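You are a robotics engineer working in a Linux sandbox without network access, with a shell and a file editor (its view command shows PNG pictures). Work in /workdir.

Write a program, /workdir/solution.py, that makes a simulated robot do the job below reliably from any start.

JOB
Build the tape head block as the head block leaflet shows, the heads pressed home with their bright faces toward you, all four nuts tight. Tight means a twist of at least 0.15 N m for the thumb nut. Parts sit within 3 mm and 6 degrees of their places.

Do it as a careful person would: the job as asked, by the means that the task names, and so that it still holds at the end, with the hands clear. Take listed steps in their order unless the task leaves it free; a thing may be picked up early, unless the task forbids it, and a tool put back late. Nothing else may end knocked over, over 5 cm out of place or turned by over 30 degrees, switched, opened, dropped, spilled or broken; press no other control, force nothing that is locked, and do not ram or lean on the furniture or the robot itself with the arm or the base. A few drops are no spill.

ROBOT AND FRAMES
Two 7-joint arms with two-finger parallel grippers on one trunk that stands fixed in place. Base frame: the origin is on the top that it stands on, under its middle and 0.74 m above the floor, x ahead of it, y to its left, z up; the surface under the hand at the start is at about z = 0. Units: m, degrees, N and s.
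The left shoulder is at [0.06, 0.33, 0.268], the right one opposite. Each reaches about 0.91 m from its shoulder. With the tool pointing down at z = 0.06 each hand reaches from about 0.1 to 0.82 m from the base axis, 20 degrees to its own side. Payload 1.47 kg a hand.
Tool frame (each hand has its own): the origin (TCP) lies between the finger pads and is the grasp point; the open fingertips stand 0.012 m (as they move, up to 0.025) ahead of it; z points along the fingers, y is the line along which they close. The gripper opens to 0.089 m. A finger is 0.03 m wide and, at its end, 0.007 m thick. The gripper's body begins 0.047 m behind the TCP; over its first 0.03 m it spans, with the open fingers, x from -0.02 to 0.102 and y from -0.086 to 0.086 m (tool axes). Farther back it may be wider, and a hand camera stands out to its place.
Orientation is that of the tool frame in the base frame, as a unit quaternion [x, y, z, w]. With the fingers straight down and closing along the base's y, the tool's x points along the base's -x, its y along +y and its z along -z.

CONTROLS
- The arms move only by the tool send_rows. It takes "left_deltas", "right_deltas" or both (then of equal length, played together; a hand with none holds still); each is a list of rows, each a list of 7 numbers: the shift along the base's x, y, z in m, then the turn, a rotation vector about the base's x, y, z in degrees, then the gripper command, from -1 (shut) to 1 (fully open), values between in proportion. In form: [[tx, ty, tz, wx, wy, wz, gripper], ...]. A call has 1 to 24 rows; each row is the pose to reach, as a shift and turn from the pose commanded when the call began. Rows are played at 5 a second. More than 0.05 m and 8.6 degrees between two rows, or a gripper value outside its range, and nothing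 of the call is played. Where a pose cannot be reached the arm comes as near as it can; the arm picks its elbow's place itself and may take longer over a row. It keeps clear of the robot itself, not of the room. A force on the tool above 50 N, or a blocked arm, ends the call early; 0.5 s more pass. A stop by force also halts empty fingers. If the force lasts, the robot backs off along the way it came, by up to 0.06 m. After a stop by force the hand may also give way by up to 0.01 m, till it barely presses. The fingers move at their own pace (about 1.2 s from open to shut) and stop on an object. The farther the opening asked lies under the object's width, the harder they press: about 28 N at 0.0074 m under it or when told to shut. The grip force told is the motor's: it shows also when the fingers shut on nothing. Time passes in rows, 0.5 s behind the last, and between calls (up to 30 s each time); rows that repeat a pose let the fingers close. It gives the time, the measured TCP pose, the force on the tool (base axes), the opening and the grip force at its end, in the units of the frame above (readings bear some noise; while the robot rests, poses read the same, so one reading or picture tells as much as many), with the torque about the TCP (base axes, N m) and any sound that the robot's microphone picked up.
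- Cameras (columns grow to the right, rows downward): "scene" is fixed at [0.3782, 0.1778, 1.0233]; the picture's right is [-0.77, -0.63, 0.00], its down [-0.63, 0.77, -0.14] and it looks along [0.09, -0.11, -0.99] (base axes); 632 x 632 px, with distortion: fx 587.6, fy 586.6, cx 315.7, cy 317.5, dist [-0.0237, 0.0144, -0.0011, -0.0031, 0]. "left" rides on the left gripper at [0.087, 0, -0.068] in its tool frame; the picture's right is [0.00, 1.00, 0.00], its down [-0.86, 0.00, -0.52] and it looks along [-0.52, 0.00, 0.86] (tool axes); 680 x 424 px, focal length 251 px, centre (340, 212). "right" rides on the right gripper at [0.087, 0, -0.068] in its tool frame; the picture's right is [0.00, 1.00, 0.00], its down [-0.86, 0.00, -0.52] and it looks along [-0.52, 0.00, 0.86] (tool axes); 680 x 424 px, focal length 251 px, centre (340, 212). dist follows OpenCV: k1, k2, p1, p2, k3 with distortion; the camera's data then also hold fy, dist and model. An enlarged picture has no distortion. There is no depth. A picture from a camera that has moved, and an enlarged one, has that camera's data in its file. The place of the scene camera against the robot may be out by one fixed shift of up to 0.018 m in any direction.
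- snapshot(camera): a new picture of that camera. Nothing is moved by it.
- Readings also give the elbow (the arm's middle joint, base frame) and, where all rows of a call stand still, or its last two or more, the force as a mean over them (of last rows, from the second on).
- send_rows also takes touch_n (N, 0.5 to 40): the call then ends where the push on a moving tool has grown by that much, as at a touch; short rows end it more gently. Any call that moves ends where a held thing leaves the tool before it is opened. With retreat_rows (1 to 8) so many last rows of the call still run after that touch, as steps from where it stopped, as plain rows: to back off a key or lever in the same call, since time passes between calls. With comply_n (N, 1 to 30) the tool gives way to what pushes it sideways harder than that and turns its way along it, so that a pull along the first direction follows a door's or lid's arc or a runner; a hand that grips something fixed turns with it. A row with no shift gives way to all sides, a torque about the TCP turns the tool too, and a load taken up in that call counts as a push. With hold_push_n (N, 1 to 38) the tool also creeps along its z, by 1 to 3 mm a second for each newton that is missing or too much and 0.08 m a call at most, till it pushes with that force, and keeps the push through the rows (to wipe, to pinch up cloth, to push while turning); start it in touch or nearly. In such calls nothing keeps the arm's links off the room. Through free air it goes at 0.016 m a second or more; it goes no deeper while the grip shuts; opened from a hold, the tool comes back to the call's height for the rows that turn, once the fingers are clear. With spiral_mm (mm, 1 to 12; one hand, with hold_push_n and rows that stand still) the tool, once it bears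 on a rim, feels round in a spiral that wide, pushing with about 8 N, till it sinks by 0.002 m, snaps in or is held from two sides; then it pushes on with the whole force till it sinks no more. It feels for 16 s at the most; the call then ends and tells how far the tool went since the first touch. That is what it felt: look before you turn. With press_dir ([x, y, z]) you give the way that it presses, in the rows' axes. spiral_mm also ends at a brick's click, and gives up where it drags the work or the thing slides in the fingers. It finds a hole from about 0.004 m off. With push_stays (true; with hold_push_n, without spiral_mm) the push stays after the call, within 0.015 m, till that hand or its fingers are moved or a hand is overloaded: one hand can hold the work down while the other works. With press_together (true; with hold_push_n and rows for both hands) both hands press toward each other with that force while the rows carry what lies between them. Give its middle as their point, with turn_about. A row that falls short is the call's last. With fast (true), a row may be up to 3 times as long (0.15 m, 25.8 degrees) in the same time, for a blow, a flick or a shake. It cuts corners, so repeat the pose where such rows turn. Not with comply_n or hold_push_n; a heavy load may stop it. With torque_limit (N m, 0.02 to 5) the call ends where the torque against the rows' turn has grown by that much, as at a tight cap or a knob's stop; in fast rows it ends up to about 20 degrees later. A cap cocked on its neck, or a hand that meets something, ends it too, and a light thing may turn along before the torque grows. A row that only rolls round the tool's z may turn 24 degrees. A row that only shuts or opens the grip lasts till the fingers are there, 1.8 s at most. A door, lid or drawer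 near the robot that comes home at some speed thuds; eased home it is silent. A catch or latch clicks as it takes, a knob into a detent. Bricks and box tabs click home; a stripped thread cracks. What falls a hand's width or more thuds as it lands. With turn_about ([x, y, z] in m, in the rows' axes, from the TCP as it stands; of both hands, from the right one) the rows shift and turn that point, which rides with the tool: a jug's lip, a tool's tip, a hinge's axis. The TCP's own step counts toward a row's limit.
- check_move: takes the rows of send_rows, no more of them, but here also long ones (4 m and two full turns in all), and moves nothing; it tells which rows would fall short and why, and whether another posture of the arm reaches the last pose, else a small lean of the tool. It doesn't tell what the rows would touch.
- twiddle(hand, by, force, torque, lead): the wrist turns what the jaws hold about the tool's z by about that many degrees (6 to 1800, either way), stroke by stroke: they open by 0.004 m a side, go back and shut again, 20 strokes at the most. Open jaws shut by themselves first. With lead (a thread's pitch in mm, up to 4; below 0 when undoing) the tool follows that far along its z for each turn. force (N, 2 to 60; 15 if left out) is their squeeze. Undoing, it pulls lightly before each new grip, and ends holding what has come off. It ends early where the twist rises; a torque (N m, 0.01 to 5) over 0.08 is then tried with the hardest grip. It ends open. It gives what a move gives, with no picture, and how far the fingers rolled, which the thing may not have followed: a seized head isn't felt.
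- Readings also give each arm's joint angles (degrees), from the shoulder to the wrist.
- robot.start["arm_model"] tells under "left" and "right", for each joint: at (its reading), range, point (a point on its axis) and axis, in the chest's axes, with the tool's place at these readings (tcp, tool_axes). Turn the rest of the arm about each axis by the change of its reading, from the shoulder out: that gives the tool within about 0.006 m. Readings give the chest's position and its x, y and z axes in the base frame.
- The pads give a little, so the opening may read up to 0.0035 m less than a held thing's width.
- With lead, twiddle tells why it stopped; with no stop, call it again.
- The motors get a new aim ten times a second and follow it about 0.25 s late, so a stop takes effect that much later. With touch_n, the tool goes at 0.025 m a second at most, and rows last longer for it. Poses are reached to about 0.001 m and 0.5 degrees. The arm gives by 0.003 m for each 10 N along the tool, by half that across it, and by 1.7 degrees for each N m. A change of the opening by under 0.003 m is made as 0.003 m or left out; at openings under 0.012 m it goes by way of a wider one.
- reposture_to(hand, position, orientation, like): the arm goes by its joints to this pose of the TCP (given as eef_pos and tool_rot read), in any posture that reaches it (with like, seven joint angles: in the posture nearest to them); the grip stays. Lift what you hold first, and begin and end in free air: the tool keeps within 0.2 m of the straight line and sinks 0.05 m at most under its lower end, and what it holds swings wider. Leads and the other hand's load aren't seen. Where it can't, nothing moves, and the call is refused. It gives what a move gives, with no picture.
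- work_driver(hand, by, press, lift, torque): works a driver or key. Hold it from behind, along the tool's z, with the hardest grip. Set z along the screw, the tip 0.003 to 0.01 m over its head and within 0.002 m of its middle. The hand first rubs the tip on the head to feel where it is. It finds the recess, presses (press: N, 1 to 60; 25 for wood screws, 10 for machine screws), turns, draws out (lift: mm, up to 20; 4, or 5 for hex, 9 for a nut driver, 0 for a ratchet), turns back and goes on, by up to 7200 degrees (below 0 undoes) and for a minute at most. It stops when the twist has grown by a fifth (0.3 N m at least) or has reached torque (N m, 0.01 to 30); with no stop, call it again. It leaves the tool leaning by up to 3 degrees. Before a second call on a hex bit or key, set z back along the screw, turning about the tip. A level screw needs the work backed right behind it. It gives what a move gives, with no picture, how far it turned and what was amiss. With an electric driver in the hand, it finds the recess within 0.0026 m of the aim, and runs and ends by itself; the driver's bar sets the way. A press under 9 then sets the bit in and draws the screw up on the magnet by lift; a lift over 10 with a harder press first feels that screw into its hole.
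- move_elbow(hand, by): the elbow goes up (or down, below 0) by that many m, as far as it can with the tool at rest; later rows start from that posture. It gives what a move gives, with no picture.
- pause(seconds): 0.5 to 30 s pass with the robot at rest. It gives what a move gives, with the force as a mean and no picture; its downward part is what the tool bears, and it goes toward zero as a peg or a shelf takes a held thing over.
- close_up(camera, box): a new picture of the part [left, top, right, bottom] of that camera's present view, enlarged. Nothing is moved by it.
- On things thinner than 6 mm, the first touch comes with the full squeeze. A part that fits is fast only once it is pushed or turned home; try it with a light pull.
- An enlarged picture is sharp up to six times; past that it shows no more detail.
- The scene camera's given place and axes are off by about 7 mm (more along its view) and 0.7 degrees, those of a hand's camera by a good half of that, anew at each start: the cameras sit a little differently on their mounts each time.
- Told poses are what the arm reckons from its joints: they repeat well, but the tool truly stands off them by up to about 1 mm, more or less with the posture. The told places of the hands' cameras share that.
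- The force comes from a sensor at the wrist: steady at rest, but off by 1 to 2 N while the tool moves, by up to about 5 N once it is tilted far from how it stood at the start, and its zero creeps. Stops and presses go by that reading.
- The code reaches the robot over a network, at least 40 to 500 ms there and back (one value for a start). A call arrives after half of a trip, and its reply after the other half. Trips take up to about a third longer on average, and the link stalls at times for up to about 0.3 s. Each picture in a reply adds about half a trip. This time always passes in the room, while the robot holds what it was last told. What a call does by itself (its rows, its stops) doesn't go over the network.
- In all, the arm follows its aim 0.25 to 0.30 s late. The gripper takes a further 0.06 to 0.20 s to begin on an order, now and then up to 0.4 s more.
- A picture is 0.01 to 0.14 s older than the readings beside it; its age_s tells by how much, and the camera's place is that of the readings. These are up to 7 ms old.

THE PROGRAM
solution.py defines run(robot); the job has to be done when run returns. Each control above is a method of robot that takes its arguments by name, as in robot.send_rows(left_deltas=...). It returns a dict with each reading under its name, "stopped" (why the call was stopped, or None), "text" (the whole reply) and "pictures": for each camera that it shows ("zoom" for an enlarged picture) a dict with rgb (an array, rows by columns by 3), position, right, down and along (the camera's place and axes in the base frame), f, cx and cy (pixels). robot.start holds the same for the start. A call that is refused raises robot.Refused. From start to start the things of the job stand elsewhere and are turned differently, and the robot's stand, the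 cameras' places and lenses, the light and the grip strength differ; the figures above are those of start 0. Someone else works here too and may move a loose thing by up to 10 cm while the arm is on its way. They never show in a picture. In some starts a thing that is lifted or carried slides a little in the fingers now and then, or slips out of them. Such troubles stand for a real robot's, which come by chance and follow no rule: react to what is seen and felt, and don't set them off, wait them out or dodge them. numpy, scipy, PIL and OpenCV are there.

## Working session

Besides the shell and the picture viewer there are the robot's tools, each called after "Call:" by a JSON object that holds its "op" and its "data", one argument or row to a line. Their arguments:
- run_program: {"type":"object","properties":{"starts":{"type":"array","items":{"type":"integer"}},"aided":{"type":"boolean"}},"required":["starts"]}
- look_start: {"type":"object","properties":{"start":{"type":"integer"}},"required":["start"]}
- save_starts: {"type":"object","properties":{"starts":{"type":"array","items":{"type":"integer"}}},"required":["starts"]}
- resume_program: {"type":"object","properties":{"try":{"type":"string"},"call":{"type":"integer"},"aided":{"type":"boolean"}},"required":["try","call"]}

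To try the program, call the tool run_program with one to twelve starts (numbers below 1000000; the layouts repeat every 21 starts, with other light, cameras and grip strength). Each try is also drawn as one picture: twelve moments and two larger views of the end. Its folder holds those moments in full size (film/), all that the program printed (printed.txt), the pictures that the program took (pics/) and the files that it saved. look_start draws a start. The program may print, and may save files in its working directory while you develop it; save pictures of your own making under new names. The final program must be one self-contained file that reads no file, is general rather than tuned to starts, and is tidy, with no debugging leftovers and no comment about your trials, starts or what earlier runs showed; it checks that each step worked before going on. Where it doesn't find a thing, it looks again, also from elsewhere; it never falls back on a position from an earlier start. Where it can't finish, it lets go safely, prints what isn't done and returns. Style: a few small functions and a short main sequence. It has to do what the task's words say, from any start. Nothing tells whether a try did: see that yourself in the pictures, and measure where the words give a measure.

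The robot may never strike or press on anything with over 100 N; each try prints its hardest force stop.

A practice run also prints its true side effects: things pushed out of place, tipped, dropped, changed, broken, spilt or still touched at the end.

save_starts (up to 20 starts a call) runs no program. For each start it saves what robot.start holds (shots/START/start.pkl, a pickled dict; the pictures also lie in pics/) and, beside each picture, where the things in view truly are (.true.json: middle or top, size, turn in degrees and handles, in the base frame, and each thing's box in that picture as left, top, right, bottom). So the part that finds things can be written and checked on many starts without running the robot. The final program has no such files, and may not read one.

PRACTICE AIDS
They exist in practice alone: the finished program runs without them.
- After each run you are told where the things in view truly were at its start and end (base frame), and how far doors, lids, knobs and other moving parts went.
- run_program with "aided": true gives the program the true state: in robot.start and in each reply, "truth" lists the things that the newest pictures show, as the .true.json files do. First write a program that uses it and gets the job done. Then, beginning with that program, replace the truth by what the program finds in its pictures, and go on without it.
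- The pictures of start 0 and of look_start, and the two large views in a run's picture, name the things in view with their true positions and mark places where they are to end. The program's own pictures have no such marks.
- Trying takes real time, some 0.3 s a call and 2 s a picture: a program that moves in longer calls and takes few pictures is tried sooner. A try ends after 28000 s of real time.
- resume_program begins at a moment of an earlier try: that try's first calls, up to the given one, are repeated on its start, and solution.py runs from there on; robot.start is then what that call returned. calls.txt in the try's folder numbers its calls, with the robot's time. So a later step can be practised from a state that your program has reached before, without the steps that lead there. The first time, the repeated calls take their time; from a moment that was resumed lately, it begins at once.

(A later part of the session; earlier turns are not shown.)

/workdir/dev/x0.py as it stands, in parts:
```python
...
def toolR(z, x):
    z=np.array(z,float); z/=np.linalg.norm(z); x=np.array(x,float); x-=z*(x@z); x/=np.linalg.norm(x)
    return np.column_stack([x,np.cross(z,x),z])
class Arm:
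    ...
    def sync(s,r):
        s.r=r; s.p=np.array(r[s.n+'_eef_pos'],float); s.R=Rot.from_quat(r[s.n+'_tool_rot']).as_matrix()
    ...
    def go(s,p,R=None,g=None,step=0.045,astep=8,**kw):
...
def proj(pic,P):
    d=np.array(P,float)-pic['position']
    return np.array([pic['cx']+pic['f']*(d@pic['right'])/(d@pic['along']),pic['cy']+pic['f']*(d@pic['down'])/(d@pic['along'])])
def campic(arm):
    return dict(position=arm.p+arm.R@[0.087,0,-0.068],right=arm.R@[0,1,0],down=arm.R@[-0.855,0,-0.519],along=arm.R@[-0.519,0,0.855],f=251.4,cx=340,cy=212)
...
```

Call:
{"op": "run_program", "data": {
  "starts": [1],
  "aided": true
}}

```text
start 1: the program crashed; ended at 12 s after 13 calls; force stops 0; side effects: none; picture: runs/005_start1/film.png
truly, at the start (base frame, m): hum shield middle [0.103, 0.01, 0.024], turned 62.0 degrees; tape guide middle [0.538, -0.221, 0.009], turned 0.0 degrees; nylon collar middle [0.534, 0.089, 0.01], turned -170.0 degrees; tape guide middle [0.276, -0.107, 0.026], turned -88.0 degrees; nylon collar middle [0.247, -0.042, 0.016], turned -130.0 degrees; idler roller middle [0.761, -0.148, 0.018], turned 151.0 degrees; pinch roller middle [0.205, 0.045, 0.018], turned 180.0 degrees; head cover middle [0.465, -0.125, 0.027], turned 180.0 degrees; erase head middle [0.696, 0.028, 0.023], turned 0.0 degrees; record head middle [0.799, 0.072, 0.021], turned -96.0 degrees; play head middle [0.796, 0.013, 0.021], turned -74.0 degrees; thumb nut middle [0.687, -0.124, 0.017], turned -160.0 degrees; thumb nut middle [0.203, -0.13, 0.017], turned 16.0 degrees; thumb nut middle [0.636, -0.125, 0.017], turned -156.0 degrees; thumb nut middle [0.317, -0.129, 0.017], turned -133.0 degrees; head block leaflet middle [0.53, -0.338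, 0.133], turned -180.0 degrees
truly, at the end (base frame, m): hum shield middle [0.103, 0.01, 0.024], turned 62.0 degrees; tape guide middle [0.538, -0.221, 0.009], turned 0.0 degrees; nylon collar middle [0.534, 0.089, 0.01], turned -170.0 degrees; tape guide middle [0.276, -0.107, 0.026], turned -88.0 degrees; nylon collar middle [0.247, -0.042, 0.016], turned -130.0 degrees; idler roller middle [0.761, -0.148, 0.018], turned 151.0 degrees; pinch roller middle [0.205, 0.045, 0.018], turned 180.0 degrees; head cover middle [0.465, -0.125, 0.027], turned 180.0 degrees; erase head middle [0.696, 0.028, 0.023], turned 0.0 degrees; record head middle [0.799, 0.072, 0.021], turned -96.0 degrees; play head middle [0.796, 0.013, 0.021], turned -74.0 degrees; thumb nut middle [0.687, -0.124, 0.017], turned -160.0 degrees; thumb nut middle [0.203, -0.13, 0.017], turned 16.0 degrees; thumb nut middle [0.636, -0.125, 0.017], turned -156.0 degrees; thumb nut middle [0.317, -0.129, 0.017], turned -133.0 degrees; head block tray middle [0.465, -0.06, 0.011], turned 180.0 degrees
183, 0.182]
left_ft_force: [0.9, 0.5, 0.4]
left_torque: [-0.03, 0.13, -0.07]
left_width: 0.0888
left_grasp_force: 0.0
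left_joint angles: [149.7, -102.7, -62.2, 111.6, -90.3, 90.5, -175.1]
left_elbow: [0.3351, 0.437, 0.2271]
left hand out of reach, approached as far as the arm can: row 1 (row 1: joint 7 at its end (1 is at the shoulder); short by 0.034 m and 6.0 degrees)
right_eef_pos: [0.1202, -0.25, 0.3802]
right_tool_rot: [0.0, 1.0, 0.0, 0.0]
right_ft_force: [0.1, -0.2, 0.3]
right_torque: [0.03, 0.01, 0.0]
right_width: 0.0888
right_grasp_force: 0.1
right_joint angles: [58.7, -70.1, -1.4, 136.1, -1.4, 114.0, -122.3]
right_elbow: [-0.0729, -0.551, 0.417]
left joints allow a turn about the tool's z of: [0.0, -350.0]
chest position: [0.0, 0.0001, 0.2682]
chest axes: [[1.0, 0.0, 0.0], [0.0, 1.0, 0.0], [0.0, 0.0, 1.0]]
short [-2.922e-01  1.000e-04  5.810e-02] clock: 11.3
left_eef_pos: [0.3878, -0.1199, 0.1881]
left_tool_rot: [0.676, 0.672, -0.214, 0.214]
left_ft_force: [1.2, 0.9, 0.6]
left_torque: [-0.04, 0.15, -0.1]
left_width: 0.0888
left_grasp_force: 0.0
left_joint angles: [152.9, -96.1, -75.3, 122.1, -90.1, 70.6, -175.7]
left_elbow: [0.344, 0.418, 0.2498]
left hand out of reach, approached as far as the arm can: row 1 (row 1: joint 7 at its end (1 is at the shoulder); short by 0.036 m and 0.0 degrees)
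right_eef_pos: [0.1202, -0.25, 0.3802]
right_tool_rot: [0.0, 1.0, 0.0, 0.0]
right_ft_force: [-0.2, -0.3, 0.2]
right_torque: [0.05, -0.02, 0.0]
right_width: 0.0888
right_grasp_force: 0.1
right_joint angles: [58.7, -70.1, -1.4, 136.1, -1.4, 114.0, -122.3]
right_elbow: [-0.0729, -0.551, 0.417]
left joints allow a turn about the tool's z of: [0.0, -350.0]
chest position: [0.0, 0.0001, 0.2682]
chest axes: [[1.0, 0.0, 0.0], [0.0, 1.0, 0.0], [0.0, 0.0, 1.0]]
Traceback (most recent call last):
  File "solution.py", line 52, in run
    zoom(robot,L,[x,y,z],110)
    ~~~~^^^^^^^^^^^^^^^^^^^^^
  File "solution.py", line 41, in zoom
    return robot.close_up(camera=arm.n,box=box)
           ~~~~~~~~~~~~~~^^^^^^^^^^^^^^^^^^^^^^
Refused: 707 is not a number from 0 to 680
```

```bash
cd /workdir/dev && cat >> x0.py <<'E'
def repost(robot,arm,p,R,like=None):
    kw={} if like is None else {'like':[float(x) for x in like]}
    r=robot.reposture_to(hand=arm.n,position=[float(x) for x in p],orientation=[float(x) for x in Rot.from_matrix(R).as_quat()],**kw)
    arm.sync(r); return r
def zoom(robot,arm,P,half):
    u,v=proj(campic(arm),P)
    h=half*424/680
    u=np.clip(u,half,680-half); v=np.clip(v,h+1,423-h)
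    box=[int(u-half),int(v-h),int(u+half),int(v+h)]
    return robot.close_up(camera=arm.n,box=box)
E
cat x0.py > ../solution.py; cat >> ../solution.py <<'E'
def run(robot):
    L=Arm(robot,'left'); Rr=Arm(robot,'right')
    Rr.go([0.12,-0.3,0.38])
    r=repost(robot,L,[0.45,0.1,0.25],toolR([0,0,-1],[0,1,0]),[30,0,0,90,0,90,110])
    print(r['text'])
    R=Rot.from_euler('x',-35,degrees=True).as_matrix()@toolR([0,0,-1],[0,1,0])
    r=L.go([0.53,-0.05,0.2],R)
    print(r['text'])
    robot.snapshot(camera='left')
    for row,(y,z) in enumerate([(-0.30,0.16),(-0.265,0.06)]):
        for x in (0.68,0.58,0.48,0.38):
            L.go([x,-0.14,0.17 if row==0 else 0.13],R)
            zoom(robot,L,[x,y,z],95)
    R=toolR([0,0,-1],[0,1,0])
    L.go([0.5,0.02,0.2],R)
    r=L.go([0.465,0.0,0.13],R)
    robot.snapshot(camera='left')
    zoom(robot,L,[0.55,0,0.04],100)
    zoom(robot,L,[0.38,0,0.04],100)
    zoom(robot,L,[0.465,-0.02,0.02],100)
    print(r['text'])
    print(r.get('truth'))
E
```

```text
(no output)
```

Call:
{"op": "run_program", "data": {
  "starts": [1],
  "aided": true
}}

```text
start 1: the program ran to its end; ended at 29 s after 26 calls; force stops 0; side effects: none; picture: runs/006_start1/film.png
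truly, at the start (base frame, m): hum shield middle [0.103, 0.01, 0.024], turned 62.0 degrees; tape guide middle [0.538, -0.221, 0.009], turned 0.0 degrees; nylon collar middle [0.534, 0.089, 0.01], turned -170.0 degrees; tape guide middle [0.276, -0.107, 0.026], turned -88.0 degrees; nylon collar middle [0.247, -0.042, 0.016], turned -130.0 degrees; idler roller middle [0.761, -0.148, 0.018], turned 151.0 degrees; pinch roller middle [0.205, 0.045, 0.018], turned 180.0 degrees; head cover middle [0.465, -0.125, 0.027], turned 180.0 degrees; erase head middle [0.696, 0.028, 0.023], turned 0.0 degrees; record head middle [0.799, 0.072, 0.021], turned -96.0 degrees; play head middle [0.796, 0.013, 0.021], turned -74.0 degrees; thumb nut middle [0.687, -0.124, 0.017], turned -160.0 degrees; thumb nut middle [0.203, -0.13, 0.017], turned 16.0 degrees; thumb nut middle [0.636, -0.125, 0.017], turned -156.0 degrees; thumb nut middle [0.317, -0.129, 0.017], turned -133.0 degrees; head block leaflet middle [0.53, -0.338, 0.133], turned -180.0 degrees
truly, at the end (base frame, m): hum shield middle [0.103, 0.01, 0.024], turned 62.0 degrees; tape guide middle [0.538, -0.221, 0.009], turned 0.0 degrees; nylon collar middle [0.534, 0.089, 0.01], turned -170.0 degrees; tape guide middle [0.276, -0.107, 0.026], turned -88.0 degrees; nylon collar middle [0.247, -0.042, 0.016], turned -130.0 degrees; idler roller middle [0.761, -0.148, 0.018], turned 151.0 degrees; pinch roller middle [0.205, 0.045, 0.018], turned 180.0 degrees; head cover middle [0.465, -0.125, 0.027], turned 180.0 degrees; erase head middle [0.696, 0.028, 0.023], turned 0.0 degrees; record head middle [0.799, 0.072, 0.021], turned -96.0 degrees; play head middle [0.796, 0.013, 0.021], turned -74.0 degrees; thumb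 nut middle [0.687, -0.124, 0.017], turned -160.0 degrees; thumb nut middle [0.203, -0.13, 0.017], turned 16.0 degrees; thumb nut middle [0.636, -0.125, 0.017], turned -156.0 degrees; thumb nut middle [0.317, -0.129, 0.017], turned -133.0 degrees; head block plate middle [0.465, -0.005, 0.045], turned 180.0 degrees
128.4]
right_elbow: [-0.0919, -0.556, 0.388]
left joints allow a turn about the tool's z of: [340.0, -50.0]
chest position: [0.0, 0.0001, 0.2682]
chest axes: [[1.0, 0.0, 0.0], [0.0, 1.0, 0.0], [0.0, 0.0, 1.0]]
[{'name': 'hum shield', 'centre': [0.103, 0.01, 0.024], 'size': [0.028, 0.026, 0.027], 'yaw': 62.0, 'tilt': 0, 'foot_top_z': [0.01, 0.037]}, {'name': 'tape guide', 'centre': [0.538, -0.221, 0.009], 'size': [0.018, 0.018, 0.031], 'yaw': 0.0, 'tilt': 90, 'foot_top_z': [-0.002, 0.02]}, {'name': 'nylon collar', 'centre': [0.534, 0.089, 0.01], 'size': [0.018, 0.018, 0.012], 'yaw': -170.0, 'tilt': 41, 'foot_top_z': [-0.001, 0.022]}, {'name': 'tape guide', 'centre': [0.276, -0.107, 0.026], 'size': [0.018, 0.018, 0.031], 'yaw': -88.0, 'tilt': 0, 'foot_top_z': [0.01, 0.041]}, {'name': 'nylon collar', 'centre': [0.247, -0.042, 0.016], 'size': [0.018, 0.018, 0.012], 'yaw': -130.0, 'tilt': 0, 'foot_top_z': [0.01, 0.022]}, {'name': 'idler roller', 'centre': [0.761, -0.148, 0.018], 'size': [0.038, 0.038, 0.016], 'yaw': 151.0, 'tilt': 0, 'foot_top_z': [0.01, 0.026]}, {'name': 'pinch roller', 'centre': [0.205, 0.045, 0.018], 'size': [0.042, 0.042, 0.016], 'yaw': 180.0, 'tilt': 0, 'foot_top_z': [0.01, 0.026]}, {'name': 'head cover', 'centre': [0.465, -0.125, 0.027], 'size': [0.2, 0.038, 0.009], 'yaw': 180.0, 'tilt': 0, 'foot_top_z': [0.022, 0.031]}, {'name': 'erase head', 'centre': [0.696, 0.028, 0.023], 'size': [0.022, 0.021, 0.03], 'yaw': 0.0, 'tilt': 100, 'foot_top_z':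 [0.01, 0.036]}, {'name': 'record head', 'centre': [0.799, 0.072, 0.021], 'size': [0.022, 0.021, 0.03], 'yaw': -96.0, 'tilt': 90, 'foot_top_z': [0.01, 0.031]}, {'name': 'play head', 'centre': [0.796, 0.013, 0.021], 'size': [0.022, 0.021, 0.03], 'yaw': -74.0, 'tilt': 90, 'foot_top_z': [0.01, 0.031]}, {'name': 'thumb nut', 'centre': [0.687, -0.124, 0.017], 'size': [0.025, 0.025, 0.014], 'yaw': -160.0, 'tilt': 0, 'foot_top_z': [0.01, 0.024]}, {'name': 'thumb nut', 'centre': [0.203, -0.13, 0.017], 'size': [0.025, 0.025, 0.014], 'yaw': 16.0, 'tilt': 0, 'foot_top_z': [0.01, 0.024]}, {'name': 'thumb nut', 'centre': [0.636, -0.125, 0.017], 'size': [0.025, 0.025, 0.014], 'yaw': -156.0, 'tilt': 0, 'foot_top_z': [0.01, 0.024]}, {'name': 'thumb nut', 'centre': [0.317, -0.129, 0.017], 'size': [0.025, 0.025, 0.014], 'yaw': -133.0, 'tilt': 0, 'foot_top_z': [0.01, 0.024]}, {'name': 'head block plate', 'centre': [0.465, -0.005, 0.045], 'size': [0.27, 0.12, 0.07], 'yaw': 180.0, 'tilt': 0, 'foot_top_z': [0.01, 0.08]}]
```

```bash
cd /workdir; cat > dev/mont.py <<'E'
import sys,cv2,numpy as np
# mont.py out cols scale files...
out,cols,sc=sys.argv[1],int(sys.argv[2]),float(sys.argv[3])
ims=[cv2.imread(f) for f in sys.argv[4:]]
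ims=[cv2.resize(i,None,fx=sc,fy=sc,interpolation=cv2.INTER_AREA) for i in ims]
H=max(i.shape[0] for i in ims);W=max(i.shape[1] for i in ims)
rows=(len(ims)+cols-1)//cols
M=np.zeros((rows*H,cols*W,3),np.uint8)
for k,(i,f) in enumerate(zip(ims,sys.argv[4:])):
    i=i.copy(); cv2.putText(i,f.split('/')[-1][:-4],(3,13),0,0.45,(0,255,255),1)
    M[k//cols*H:k//cols*H+i.shape[0],k%cols*W:k%cols*W+i.shape[1]]=i
cv2.imwrite(out,M)
E
ls runs/006_start1/pics/*.png; cd runs/006_start1/pics; python3 - <<'E'
import cv2,glob,numpy as np
f=sorted(glob.glob('*zoom.png'))
im=[cv2.imread(x)[::-1,::-1] for x in f]
print(im[0].shape)
cv2.imwrite('/tmp/a.png',np.vstack([np.hstack(im[0:2]),np.hstack(im[2:4])]))
cv2.imwrite('/tmp/b.png',np.vstack([np.hstack(im[4:6]),np.hstack(im[6:8])]))
s=cv2.imread(sorted(glob.glob('*left.png'))[-1])[::-1,::-1]
cv2.imwrite('/tmp/c.png',np.vstack([np.hstack(im[8:10]),np.hstack([im[10],cv2.resize(s,im[10].shape[1::-1])])]))
E
```

```text
runs/006_start1/pics/000_left.png
runs/006_start1/pics/000_right.png
runs/006_start1/pics/000_scene.png
runs/006_start1/pics/005_left.png
runs/006_start1/pics/007_zoom.png
runs/006_start1/pics/010_zoom.png
runs/006_start1/pics/012_zoom.png
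runs/006_start1/pics/014_zoom.png
runs/006_start1/pics/017_zoom.png
runs/006_start1/pics/019_zoom.png
runs/006_start1/pics/021_zoom.png
runs/006_start1/pics/023_zoom.png
runs/006_start1/pics/027_left.png
runs/006_start1/pics/028_zoom.png
runs/006_start1/pics/029_zoom.png
runs/006_start1/pics/030_zoom.png
(424, 680, 3)
```

View /tmp/a.png

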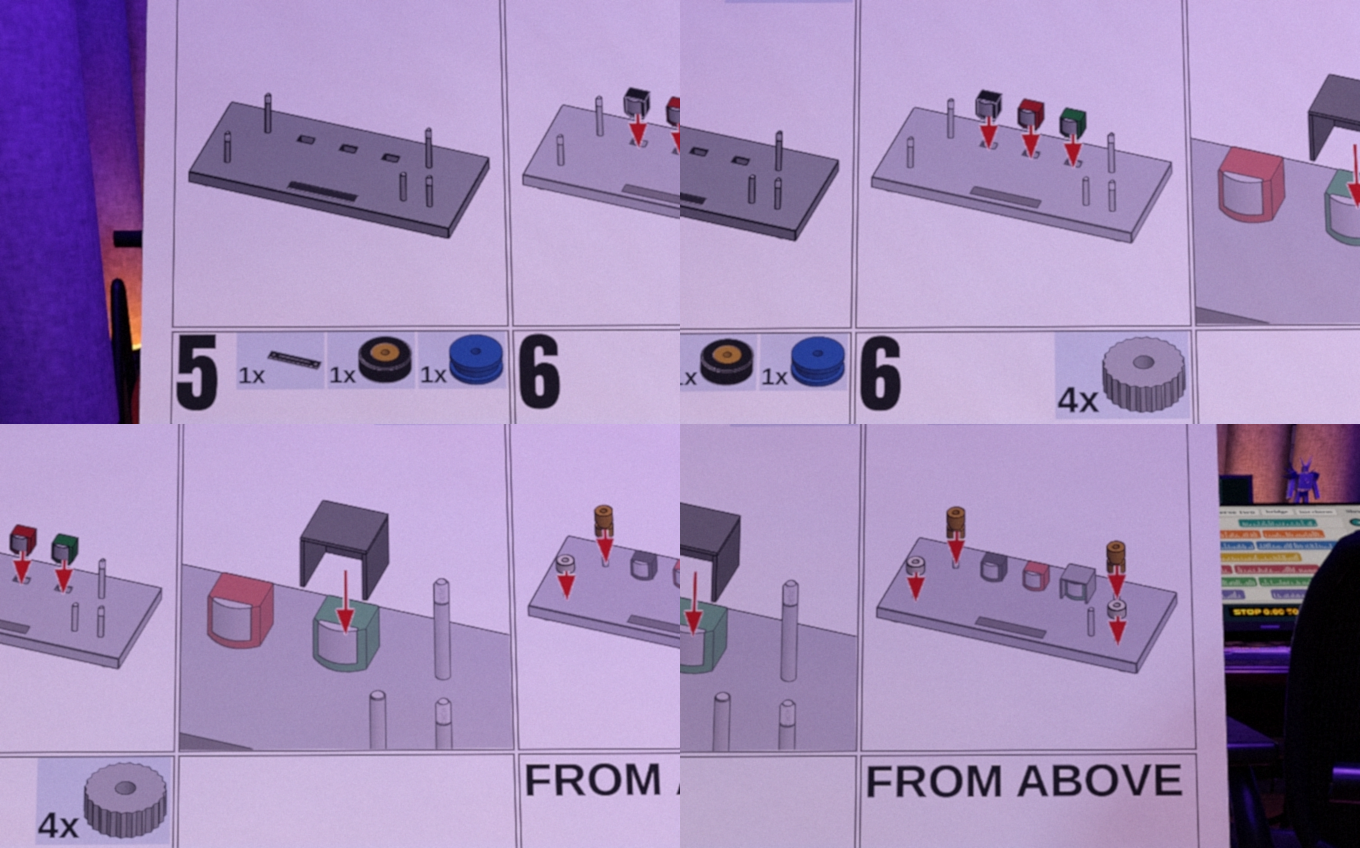

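View /tmp/b.png

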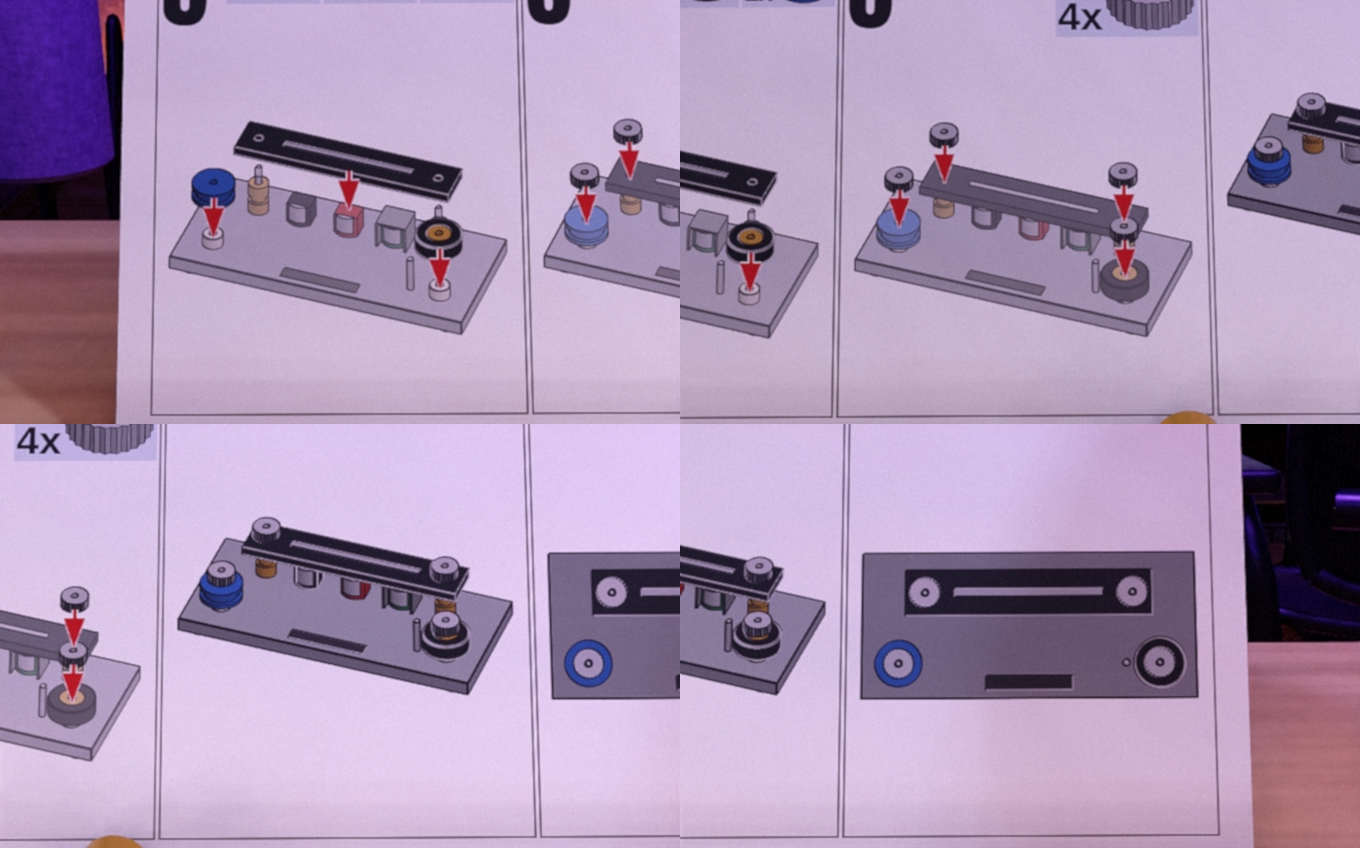

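View /tmp/c.png

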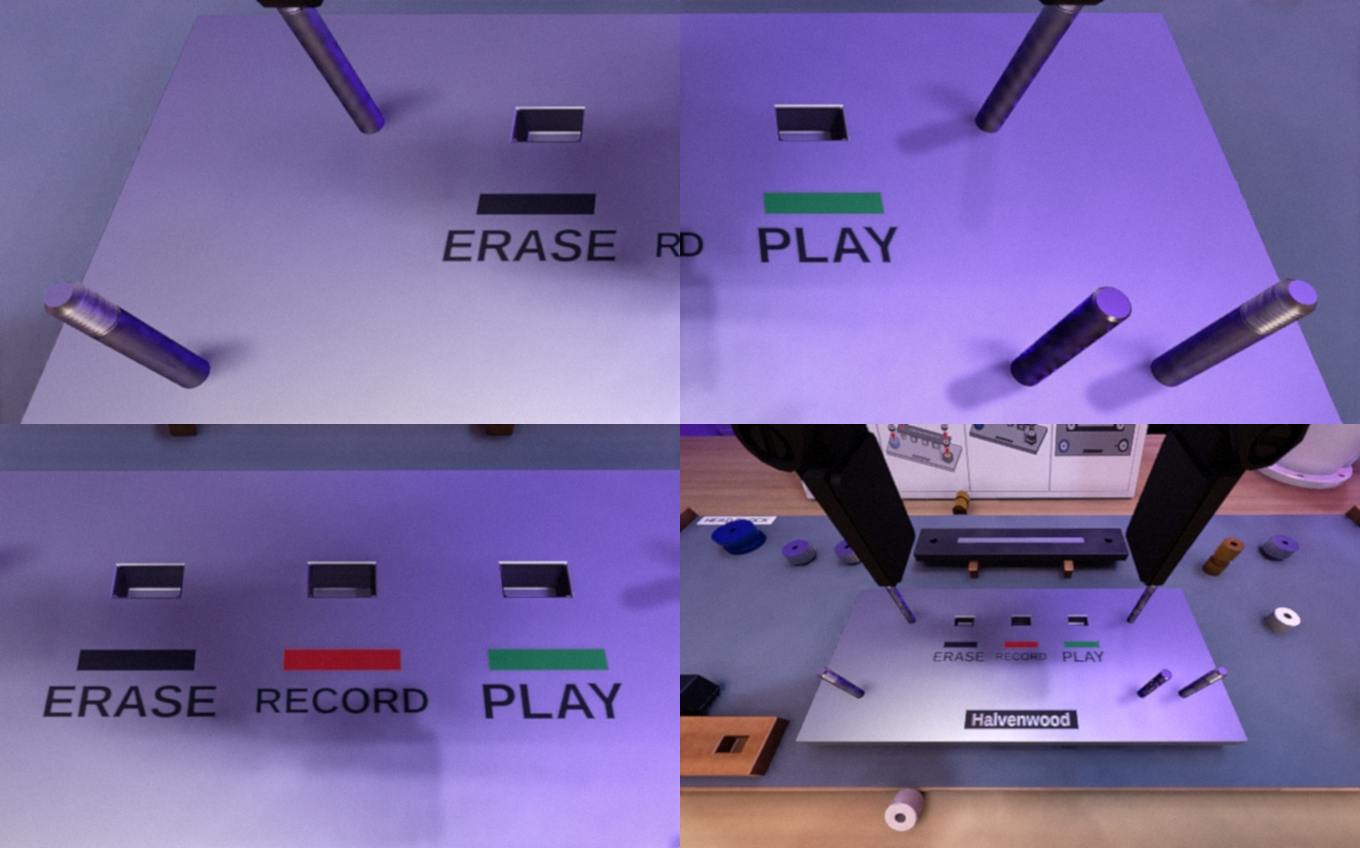

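```bash
cd /workdir; python3 dev/mont.py /tmp/a.png 4 0.55 shots/{2,3,4,5,9,12,13,14,15,19,20,21}/pics/000_scene.png; python3 - <<'E'
import json,glob,pickle,numpy as np
def tr(s):
    T={}
    for f in sorted(glob.glob(f'/workdir/shots/{s}/pics/*.true.json')):
        for t in json.load(open(f))['things']: T[(t['name'],tuple(t['centre']))]=t
    return T
for a,b in((0,21),(1,22),(2,23),(0,42)):
    print(a,b,set(tr(a))^set(tr(b)))
for k,t in sorted(tr(20).items()): print(k,t['yaw'],t['tilt'])
for s in list(range(24)):
    d=pickle.load(open(f'/workdir/shots/{s}/start.pkl','rb'))
    p=d['pictures']; print(s,p['scene']['position'],p['scene']['f'],p['scene']['rgb'].shape,p['left']['f'],p['right']['f'],p['left']['rgb'].shape,d['left_eef_pos'],d['right_eef_pos'],p['scene']['rgb'].mean((0,1)).round(),p['left']['rgb'].mean((0,1)).round())
E
python3 -c "import torch" ; python3 -c "import numba"; python3 -c "import matplotlib"; python3 -c "import cv2,scipy,numpy;print(cv2.__version__,scipy.__version__,numpy.__version__)"
```

```text
0 21 set()
1 22 set()
2 23 set()
0 42 {('head block plate', (0.465, -0.005, 0.045)), ('head block leaflet', (0.465, -0.332, 0.133))}
('erase head', (0.399, 0.103, 0.011)) -72.0 90
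('head block leaflet', (0.456, -0.339, 0.133)) 178.0 0
('head cover', (0.465, -0.125, 0.027)) 180.0 0
('hum shield', (0.187, -0.01, 0.024)) 136.0 0
('idler roller', (0.71, -0.075, 0.018)) 180.0 0
('nylon collar', (0.243, -0.028, 0.016)) -82.0 0
('nylon collar', (0.719, -0.131, 0.016)) -103.0 0
('pinch roller', (0.205, 0.045, 0.018)) 180.0 0
('play head', (0.825, -0.049, 0.021)) -41.0 90
('record head', (0.672, -0.002, 0.021)) -136.0 90
('tape guide', (0.323, -0.176, 0.026)) 75.0 0
('tape guide', (0.527, -0.173, 0.026)) 60.0 0
('thumb nut', (0.129, 0.022, 0.017)) 2.0 0
('thumb nut', (0.425, -0.197, 0.017)) 130.0 0
('thumb nut', (0.678, -0.147, 0.017)) -102.0 0
('thumb nut', (0.797, -0.004, 0.017)) 35.0 0
0 [0.3782 0.1778 1.0233] 587.6 (632, 632, 3) 251.4 251.4 (424, 680, 3) [0.3702, 0.1277, 0.358] [0.4068, -0.2204, 0.2711] [120.  99. 109.] [111.  87.  95.]
1 [0.3909 0.2017 1.0489] 519.5 (632, 632, 3) 251.4 251.4 (424, 680, 3) [0.3626, 0.147, 0.3432] [0.3403, -0.1939, 0.3609] [130.  97. 107.] [138. 107. 117.]
2 [0.3933 0.425  1.3023] 821.3 (632, 632, 3) 251.4 251.4 (424, 680, 3) [0.456, 0.1914, 0.3099] [0.3645, -0.143, 0.3266] [159. 127. 144.] [102.  87.  94.]
3 [0.2187 0.3058 1.3216] 756.2 (632, 632, 3) 251.4 251.4 (424, 680, 3) [0.3858, 0.0691, 0.2867] [0.3799, -0.2635, 0.2961] [121.  95. 111.] [112.  89.  93.]
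4 [0.6294 0.27   0.964 ] 690.7 (632, 632, 3) 251.4 251.4 (424, 680, 3) [0.4131, 0.2088, 0.2777] [0.3638, -0.1457, 0.3372] [156. 127. 136.] [129.  99.  99.]
5 [0.4565 0.4016 1.3256] 812.3 (632, 632, 3) 251.4 251.4 (424, 680, 3) [0.4331, 0.1627, 0.2831] [0.3446, -0.1862, 0.3555] [151. 116. 128.] [114.  89.  97.]
6 [0.5332 0.1786 1.0246] 638.2 (632, 632, 3) 251.4 251.4 (424, 680, 3) [0.3663, 0.1385, 0.3349] [0.3528, -0.169, 0.3256] [145. 117. 134.] [125. 100. 107.]
7 [0.4208 0.1863 1.0504] 601.9 (632, 632, 3) 251.4 251.4 (424, 680, 3) [0.3686, 0.1313, 0.3434] [0.3634, -0.1468, 0.3582] [121. 100. 112.] [121.  95. 105.]
8 [0.4822 0.1765 1.0209] 599.7 (632, 632, 3) 251.4 251.4 (424, 680, 3) [0.4601, 0.0537, 0.2348] [0.387, -0.2534, 0.312] [149. 120. 141.] [129. 105. 115.]
9 [0.1712 0.3415 1.3225] 821.3 (632, 632, 3) 251.4 251.4 (424, 680, 3) [0.3767, 0.1084, 0.3155] [0.3668, -0.1364, 0.3222] [129.  99. 114.] [115.  90. 100.]
10 [0.3359 0.1785 0.9966] 532.2 (632, 632, 3) 251.4 251.4 (424, 680, 3) [0.3648, 0.1421, 0.3639] [0.3819, -0.2617, 0.3306] [122.  97. 109.] [135. 108. 119.]
11 [0.6835 0.2294 0.9645] 578.7 (632, 632, 3) 251.4 251.4 (424, 680, 3) [0.378, 0.1037, 0.3503] [0.3502, -0.1759, 0.3373] [158. 124. 130.] [116.  93. 104.]
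12 [0.3345 0.2054 1.0226] 574.6 (632, 632, 3) 251.4 251.4 (424, 680, 3) [0.4479, 0.1153, 0.2865] [0.4042, -0.2256, 0.2647] [144. 112. 126.] [126. 102. 111.]
13 [0.4411 0.3911 1.3518] 750.0 (632, 632, 3) 251.4 251.4 (424, 680, 3) [0.4298, 0.1718, 0.2634] [0.3912, -0.2472, 0.3155] [134. 103. 114.] [124.  98. 100.]
14 [0.6055 0.1778 1.0244] 566.2 (632, 632, 3) 251.4 251.4 (424, 680, 3) [0.4355, 0.1567, 0.2588] [0.4285, -0.247, 0.3612] [139. 108. 118.] [116.  93.  96.]
15 [0.9421 0.4823 0.7767] 585.1 (632, 632, 3) 251.4 251.4 (424, 680, 3) [0.4391, 0.148, 0.2861] [0.3539, -0.1675, 0.3328] [133. 100. 113.] [137. 106. 113.]
16 [0.6893 0.2612 0.9734] 523.8 (632, 632, 3) 251.4 251.4 (424, 680, 3) [0.3636, 0.1454, 0.3143] [0.4214, -0.1911, 0.2597] [144. 112. 126.] [127. 100. 108.]
17 [0.4708 0.3125 1.3749] 808.7 (632, 632, 3) 251.4 251.4 (424, 680, 3) [0.4236, 0.1861, 0.3096] [0.3513, -0.1732, 0.3553] [149. 118. 133.] [116.  91.  97.]
18 [0.134  0.3376 1.2886] 821.3 (632, 632, 3) 251.4 251.4 (424, 680, 3) [0.376, 0.1087, 0.2916] [0.385, -0.2568, 0.3055] [135. 111. 128.] [121.  97. 107.]
19 [0.3439 0.3697 1.3411] 798.9 (632, 632, 3) 251.4 251.4 (424, 680, 3) [0.4436, 0.1315, 0.2849] [0.4064, -0.2218, 0.2548] [137. 111. 129.] [121.  98. 109.]
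20 [0.2322 0.3708 1.2895] 821.3 (632, 632, 3) 251.4 251.4 (424, 680, 3) [0.3749, 0.114, 0.3596] [0.3951, -0.2411, 0.2826] [137. 107. 116.] [118.  94. 106.]
21 [0.3297 0.1983 1.0049] 597.8 (632, 632, 3) 251.4 251.4 (424, 680, 3) [0.4441, 0.1307, 0.2753] [0.3894, -0.2503, 0.3352] [128. 104. 112.] [106.  83.  91.]
22 [0.3419 0.1862 1.047 ] 530.3 (632, 632, 3) 251.4 251.4 (424, 680, 3) [0.3691, 0.1293, 0.3312] [0.4046, -0.2243, 0.3306] [140. 108. 118.] [133. 107. 112.]
23 [0.417  0.2109 1.0012] 615.8 (632, 632, 3) 251.4 251.4 (424, 680, 3) [0.4151, 0.2052, 0.2625] [0.374, -0.1168, 0.298] [126. 105. 119.] [121.  94.  98.]
4.12.0 1.16.1 2.3.5Traceback (most recent call last):
  File "<string>", line 1, in <module>
    import torch
ModuleNotFoundError: No module named 'torch'
Traceback (most recent call last):
  File "<string>", line 1, in <module>
    import numba
ModuleNotFoundError: No module named 'numba'
Traceback (most recent call last):
  File "<string>", line 1, in <module>
    import matplotlib
ModuleNotFoundError: No module named 'matplotlib'
```

View /tmp/a.png

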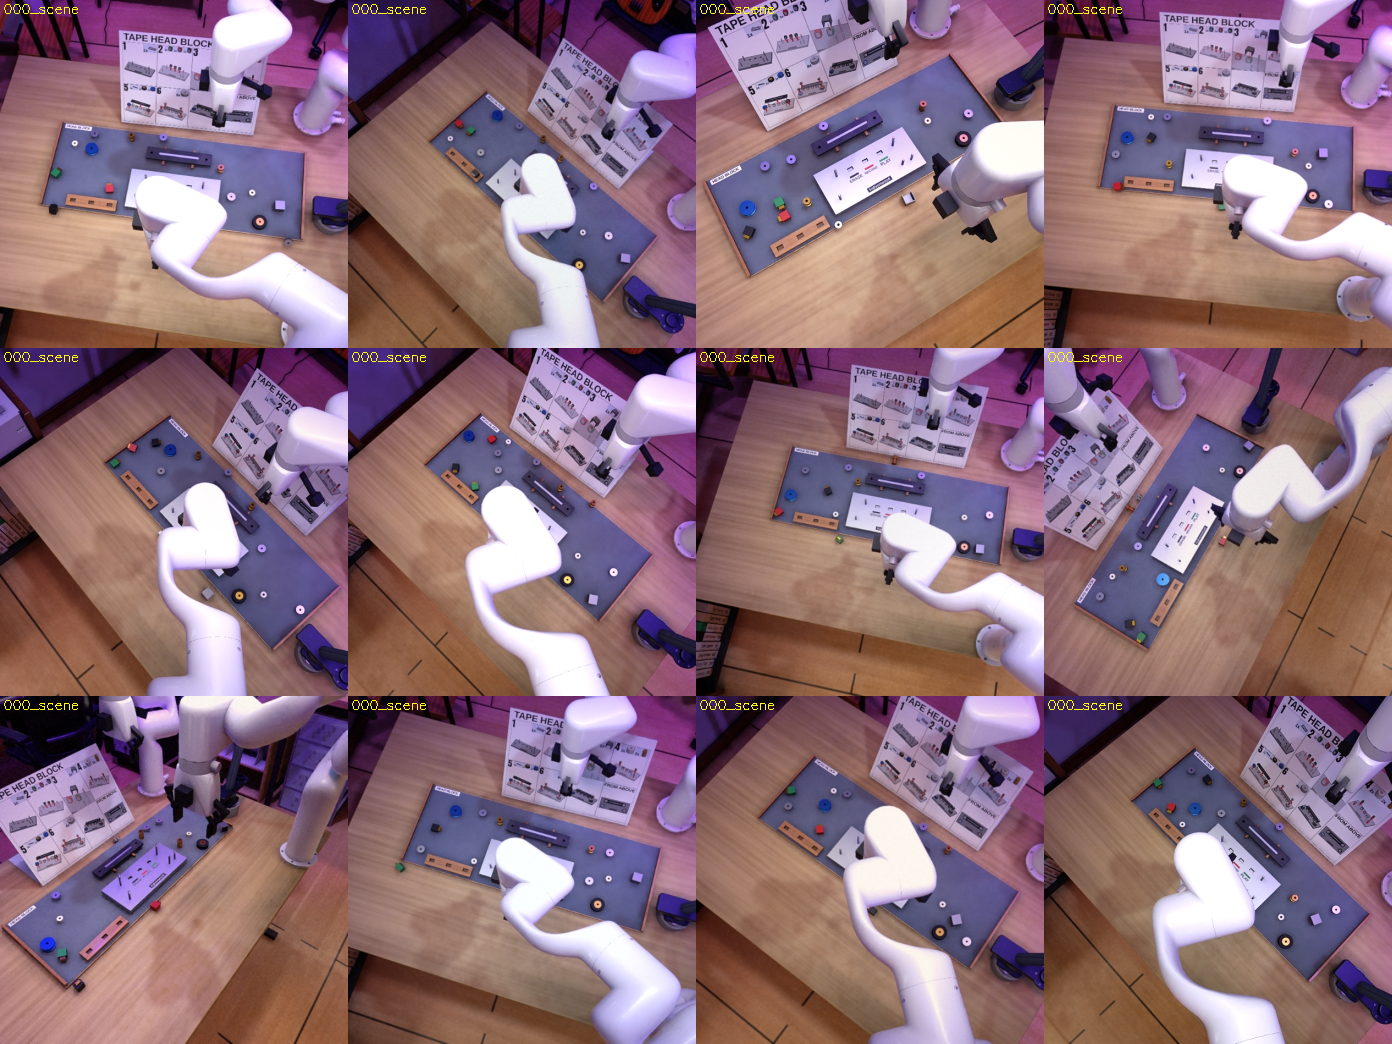

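```bash
cd /workdir/dev && cat > x1.py <<'E'
import numpy as np, cv2, pickle
from scipy.spatial.transform import Rotation as Rot
np.set_printoptions(precision=4,suppress=True,linewidth=160)
X,Y,Z=np.eye(3)
def unit(v):
    v=np.asarray(v,float); return v/np.linalg.norm(v,axis=-1,keepdims=True)
def turn(axis,deg): return Rot.from_rotvec(unit(axis)*deg,degrees=True).as_matrix()
def pose(R=np.eye(3),p=(0,0,0)):
    T=np.eye(4); T[:3,:3]=R; T[:3,3]=p; return T
def frame(z,x):
    z=unit(z); y=unit(np.cross(z,x)); return np.column_stack([np.cross(y,z),y,z])
def down(yaw,tilt=0):
    return turn(Z,yaw)@turn(Y,-tilt)@frame(-Z,X)
def apply(T,P): return np.asarray(P)@T[:3,:3].T+T[:3,3]
inv=np.linalg.inv
class Arm:
    def __init__(s,robot,name):
        s.robot,s.name,s.grip=robot,name,1.0
        st=robot.start; m=st['arm_model'][name]
        chest=pose(np.array(st['chest axes']).T,st['chest position'])
        s.axes=unit(np.array(m['axis'])@chest[:3,:3].T); s.points=apply(chest,m['point'])
        s.at=np.array(m['at']); s.limits=np.array(m['range'])
        s.home=chest@pose(Rot.from_matrix(np.array(m['tool_axes']).T).as_matrix(),m['tcp'])
        s.read(st); s.aim=s.T.copy()
    def read(s,r):
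        s.r=r; s.T=pose(Rot.from_quat(r[s.name+'_tool_rot']).as_matrix(),r[s.name+'_eef_pos'])
        s.q=np.array(r[s.name+'_joint angles']); s.width=r[s.name+'_width']; s.force=np.array(r[s.name+'_ft_force'])
        return r
    def chain(s,q):
        T=np.tile(np.eye(4),(len(q),1,1)); pts=[];axs=[]
        for i in range(7):
            pts.append(T[:,:3,:3]@s.points[i]+T[:,:3,3]); axs.append(T[:,:3,:3]@s.axes[i])
            J=np.tile(np.eye(4),(len(q),1,1))
            J[:,:3,:3]=Rot.from_rotvec(np.outer(q[:,i]-s.at[i],s.axes[i]),degrees=True).as_matrix()
            J[:,:3,3]=s.points[i]-J[:,:3,:3]@s.points[i]
            T=T@J
        return T@s.home,np.stack(pts,1),np.stack(axs,1)
    def solve(s,goals):
        goals=np.asarray(goals); d=goals[:,:3,3]-0.25*goals[:,:3,2]-s.points[0]
        az=np.degrees(np.arctan2(d[:,1],d[:,0])); sg=s.axes[0,2]
        q=np.tile([0,10.,0,90,0,70,0],(len(goals),1)); q[:,0]=sg*az
        T,_,axs=s.chain(q)
        e=Rot.from_matrix(goals[:,:3,:3]@T[:,:3,:3].transpose(0,2,1)).as_quat()
        q[:,6]=np.degrees(2*np.arctan((e[:,:3]*axs[:,6]).sum(1)/(e[:,3]+1e-12)))
        for it in range(40):
            T,pts,axs=s.chain(q)
            e=np.hstack([goals[:,:3,3]-T[:,:3,3],0.3*Rot.from_matrix(goals[:,:3,:3]@T[:,:3,:3].transpose(0,2,1)).as_rotvec()])
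            J=np.concatenate([np.cross(axs,T[:,None,:3,3]-pts),0.3*axs],2); J[:,2]=0
            dq=(J@np.linalg.solve(J.transpose(0,2,1)@J+1e-4*np.eye(6),e[...,None]))[...,0]
            q+=np.degrees(dq/np.maximum(1,np.abs(dq).max(1,keepdims=True)/0.3))
            q[:,6]=(q[:,6]+180)%360-180
        return q,np.linalg.norm(e,axis=1)
    def jump(s,T):
        q,e=s.solve([T])
        r=s.read(s.robot.reposture_to(hand=s.name,position=T[:3,3],orientation=Rot.from_matrix(T[:3,:3]).as_quat(),like=q[0]))
        print('jump',q[0].round(0),e.round(4),s.q,(s.T-T)[:3,3],r['clock'],r['stopped'])
        s.aim=T.copy(); return r
    def move(s,T,grip=None,step=0.045,hold=0,**kw):
        if grip is not None: s.grip=grip
        while True:
            d=T[:3,3]-s.aim[:3,3]; w=Rot.from_matrix(T[:3,:3]@s.aim[:3,:3].T).as_rotvec(degrees=True)
            n=int(max(1,np.ceil(np.linalg.norm(d)/step),np.ceil(np.linalg.norm(w)/8))); m=min(n,24-hold)
            rows=[[*(d*min(i,m)/n),*(w*min(i,m)/n),s.grip] for i in range(1,m+1+hold)]
            r=s.read(s.robot.send_rows(**{s.name+'_deltas':np.array(rows)},**kw))
            if r['stopped']:
                print('STOP',r['stopped']); s.aim=s.T.copy(); return r
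            s.aim=pose(Rot.from_rotvec(w*m/n,degrees=True).as_matrix()@s.aim[:3,:3],s.aim[:3,3]+d*m/n)
            if m==n:
                if np.linalg.norm((s.T-T)[:3,3])>0.003: print('short',(s.T-T)[:3,3])
                return r
    def shift(s,d,**kw): return s.move(pose(p=d)@s.aim,**kw)
    def cam(s): return s.T@MOUNT
    def zoom(s,P,half):
        c=apply(inv(s.cam()),P); u,v=251.4*c[:2]/c[2]+[340,212]; h=half*424/680
        u=np.clip(u,half,680-half); v=np.clip(v,h+1,423-h)
        r=s.read(s.robot.close_up(camera=s.name,box=[int(u-half),int(v-h),int(u+half),int(v+h)]))
        return s.keep(r['pictures']['zoom'],r)
    def snap(s):
        r=s.read(s.robot.snapshot(camera=s.name)); return s.keep(r['pictures'][s.name],r)
    def keep(s,pic,r):
        LOG.append(dict(pic=pic,arm=s.name,T=s.T.copy(),width=s.width,q=s.q,truth=r.get('truth'),r={k:v for k,v in r.items() if k not in('pictures','truth')})); return pic
MOUNT=pose(frame([-0.519,0,0.855],Y),[0.087,0,-0.068])
LOG=[]
def save(name='log.pkl'): pickle.dump(LOG,open(name,'wb'))
def view_pose(P,R,dist):
    T=pose(R); C=T@MOUNT
    T[:3,3]=np.array(P)-dist*C[:3,2]-C[:3,3]; return T
E
cat x1.py > ../solution.py; cat >> ../solution.py <<'E'
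def run(robot):
    L=Arm(robot,'left'); Rr=Arm(robot,'right')
    try:
        Rr.shift([0,0,0.4-Rr.T[2,3]])
        Rr.jump(pose(down(0),[0.25,-0.36,0.42]))
        for yaw,tilt,h in [(-90,0,.15),(-45,20,.15),(0,0,.15),(0,30,.2),(45,10,.15),(90,0,.13),(90,30,.15),(-135,0,.15),(-170,0,.2)]:
            T=view_pose([0.465,-0.005,0.03],down(yaw,tilt),h+0.1)
            L.jump(T); L.snap(); L.zoom([0.465,-0.005,0.03],170)
        print(L.r['text'])
        truth=robot.start['truth']
        for t in truth:
            c=np.array(t['centre'])
            if t['name'] in('hum shield','tape guide','nylon collar','pinch roller','head cover') or t['name']=='thumb nut' and c[0]<0.21:
                for yaw,tilt in ((-90,0),(60,0)) if c[1]>-0.2 else ((60,0),):
                    if c[0]<0.15 : yaw={-90:-40,60:20}[yaw]
                    T=view_pose(c,down(yaw,tilt),0.2)
                    T[2,3]=max(T[2,3],0.125)
                    L.jump(T); L.zoom(c,57 if t['name']!='head cover' else 150)
        L.jump(pose(down(0),[0.4,0.2,0.2]))
    finally:
        save()
E
```

```text
(no output)
```

Call:
{"op": "run_program", "data": {
  "starts": [1],
  "aided": true
}}

```text
start 1: the program crashed; ended at 7 s after 4 calls; force stops 0; side effects: none; picture: runs/007_start1/film.png
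truly, at the start (base frame, m): hum shield middle [0.103, 0.01, 0.024], turned 62.0 degrees; tape guide middle [0.538, -0.221, 0.009], turned 0.0 degrees; nylon collar middle [0.534, 0.089, 0.01], turned -170.0 degrees; tape guide middle [0.276, -0.107, 0.026], turned -88.0 degrees; nylon collar middle [0.247, -0.042, 0.016], turned -130.0 degrees; idler roller middle [0.761, -0.148, 0.018], turned 151.0 degrees; pinch roller middle [0.205, 0.045, 0.018], turned 180.0 degrees; head cover middle [0.465, -0.125, 0.027], turned 180.0 degrees; erase head middle [0.696, 0.028, 0.023], turned 0.0 degrees; record head middle [0.799, 0.072, 0.021], turned -96.0 degrees; play head middle [0.796, 0.013, 0.021], turned -74.0 degrees; thumb nut middle [0.687, -0.124, 0.017], turned -160.0 degrees; thumb nut middle [0.203, -0.13, 0.017], turned 16.0 degrees; thumb nut middle [0.636, -0.125, 0.017], turned -156.0 degrees; thumb nut middle [0.317, -0.129, 0.017], turned -133.0 degrees; head block leaflet middle [0.53, -0.338, 0.133], turned -180.0 degrees
truly, at the end (base frame, m): hum shield middle [0.103, 0.01, 0.024], turned 62.0 degrees; nylon collar middle [0.534, 0.089, 0.01], turned -170.0 degrees; tape guide middle [0.276, -0.107, 0.026], turned -88.0 degrees; nylon collar middle [0.247, -0.042, 0.016], turned -130.0 degrees; idler roller middle [0.761, -0.148, 0.018], turned 151.0 degrees; pinch roller middle [0.205, 0.045, 0.018], turned 180.0 degrees; head cover middle [0.465, -0.125, 0.027], turned 180.0 degrees; erase head middle [0.696, 0.028, 0.023], turned 0.0 degrees; record head middle [0.799, 0.072, 0.021], turned -96.0 degrees; play head middle [0.796, 0.013, 0.021], turned -74.0 degrees; thumb nut middle [0.687, -0.124, 0.017], turned -160.0 degrees; thumb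 nut middle [0.203, -0.13, 0.017], turned 16.0 degrees; thumb nut middle [0.636, -0.125, 0.017], turned -156.0 degrees; thumb nut middle [0.317, -0.129, 0.017], turned -133.0 degrees; head block plate middle [0.465, -0.005, 0.045], turned 180.0 degrees; head block tray middle [0.465, -0.06, 0.011], turned 180.0 degrees
jump [ -9. -50.   0. 124.   0. 106.  -9.] [0.] [ -7.9 -50.1  -0.6 123.8  -0.3 106.2  -8.3] [-0.0002  0.0001  0.0002] 4.3 None
jump [ 43.  19.   0. 102.  -0.  60. -47.] [0.] [ 42.1  18.7   1.1 101.7  -0.6  59.7 -46.6] [ 0.0004 -0.0001 -0.0003] 7.0 None
Traceback (most recent call last):
  File "solution.py", line 95, in run
    L.jump(T); L.snap(); L.zoom([0.465,-0.005,0.03],170)
               ~~~~~~^^
  File "solution.py", line 79, in snap
    r=s.read(s.robot.snapshot(camera=s.name)); return s.keep(r['pictures'][s.name],r)
  File "solution.py", line 26, in read
    s.r=r; s.T=pose(Rot.from_quat(r[s.name+'_tool_rot']).as_matrix(),r[s.name+'_eef_pos'])
                                  ~^^^^^^^^^^^^^^^^^^^^
KeyError: 'left_tool_rot'
```

```bash
cd /workdir; ls runs; d=$(ls -d runs/* | tail -1); ls $d; grep -v "^right_\|^left_\|^chest" $d/printed.txt | cut -c1-200
```

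```text
002_start1
004_start1
005_start1
006_start1
007_start1
calls.txt
film
film.png
log.pkl
pics
printed.txt
solution.py
jump [ -9. -50.   0. 124.   0. 106.  -9.] [0.] [ -7.9 -50.1  -0.6 123.8  -0.3 106.2  -8.3] [-0.0002  0.0001  0.0002] 4.3 None
jump [ 43.  19.   0. 102.  -0.  60. -47.] [0.] [ 42.1  18.7   1.1 101.7  -0.6  59.7 -46.6] [ 0.0004 -0.0001 -0.0003] 7.0 None
Traceback (most recent call last):
  File "solution.py", line 95, in run
    L.jump(T); L.snap(); L.zoom([0.465,-0.005,0.03],170)
               ~~~~~~^^
  File "solution.py", line 79, in snap
    r=s.read(s.robot.snapshot(camera=s.name)); return s.keep(r['pictures'][s.name],r)
  File "solution.py", line 26, in read
    s.r=r; s.T=pose(Rot.from_quat(r[s.name+'_tool_rot']).as_matrix(),r[s.name+'_eef_pos'])
                                  ~^^^^^^^^^^^^^^^^^^^^
KeyError: 'left_tool_rot'
```

```bash
cd /workdir; sed -i 's/r=s.read(s.robot.close_up(camera=s.name,box=\(.*\)))$/r=s.robot.close_up(camera=s.name,box=\1)/; s/r=s.read(s.robot.snapshot(camera=s.name));/r=s.robot.snapshot(camera=s.name);/' dev/x1.py solution.py; grep -n "close_up\|snapshot" solution.py
```

```text
76:        r=s.robot.close_up(camera=s.name,box=[int(u-half),int(v-h),int(u+half),int(v+h)])
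79:        r=s.robot.snapshot(camera=s.name); return s.keep(r['pictures'][s.name],r)
```

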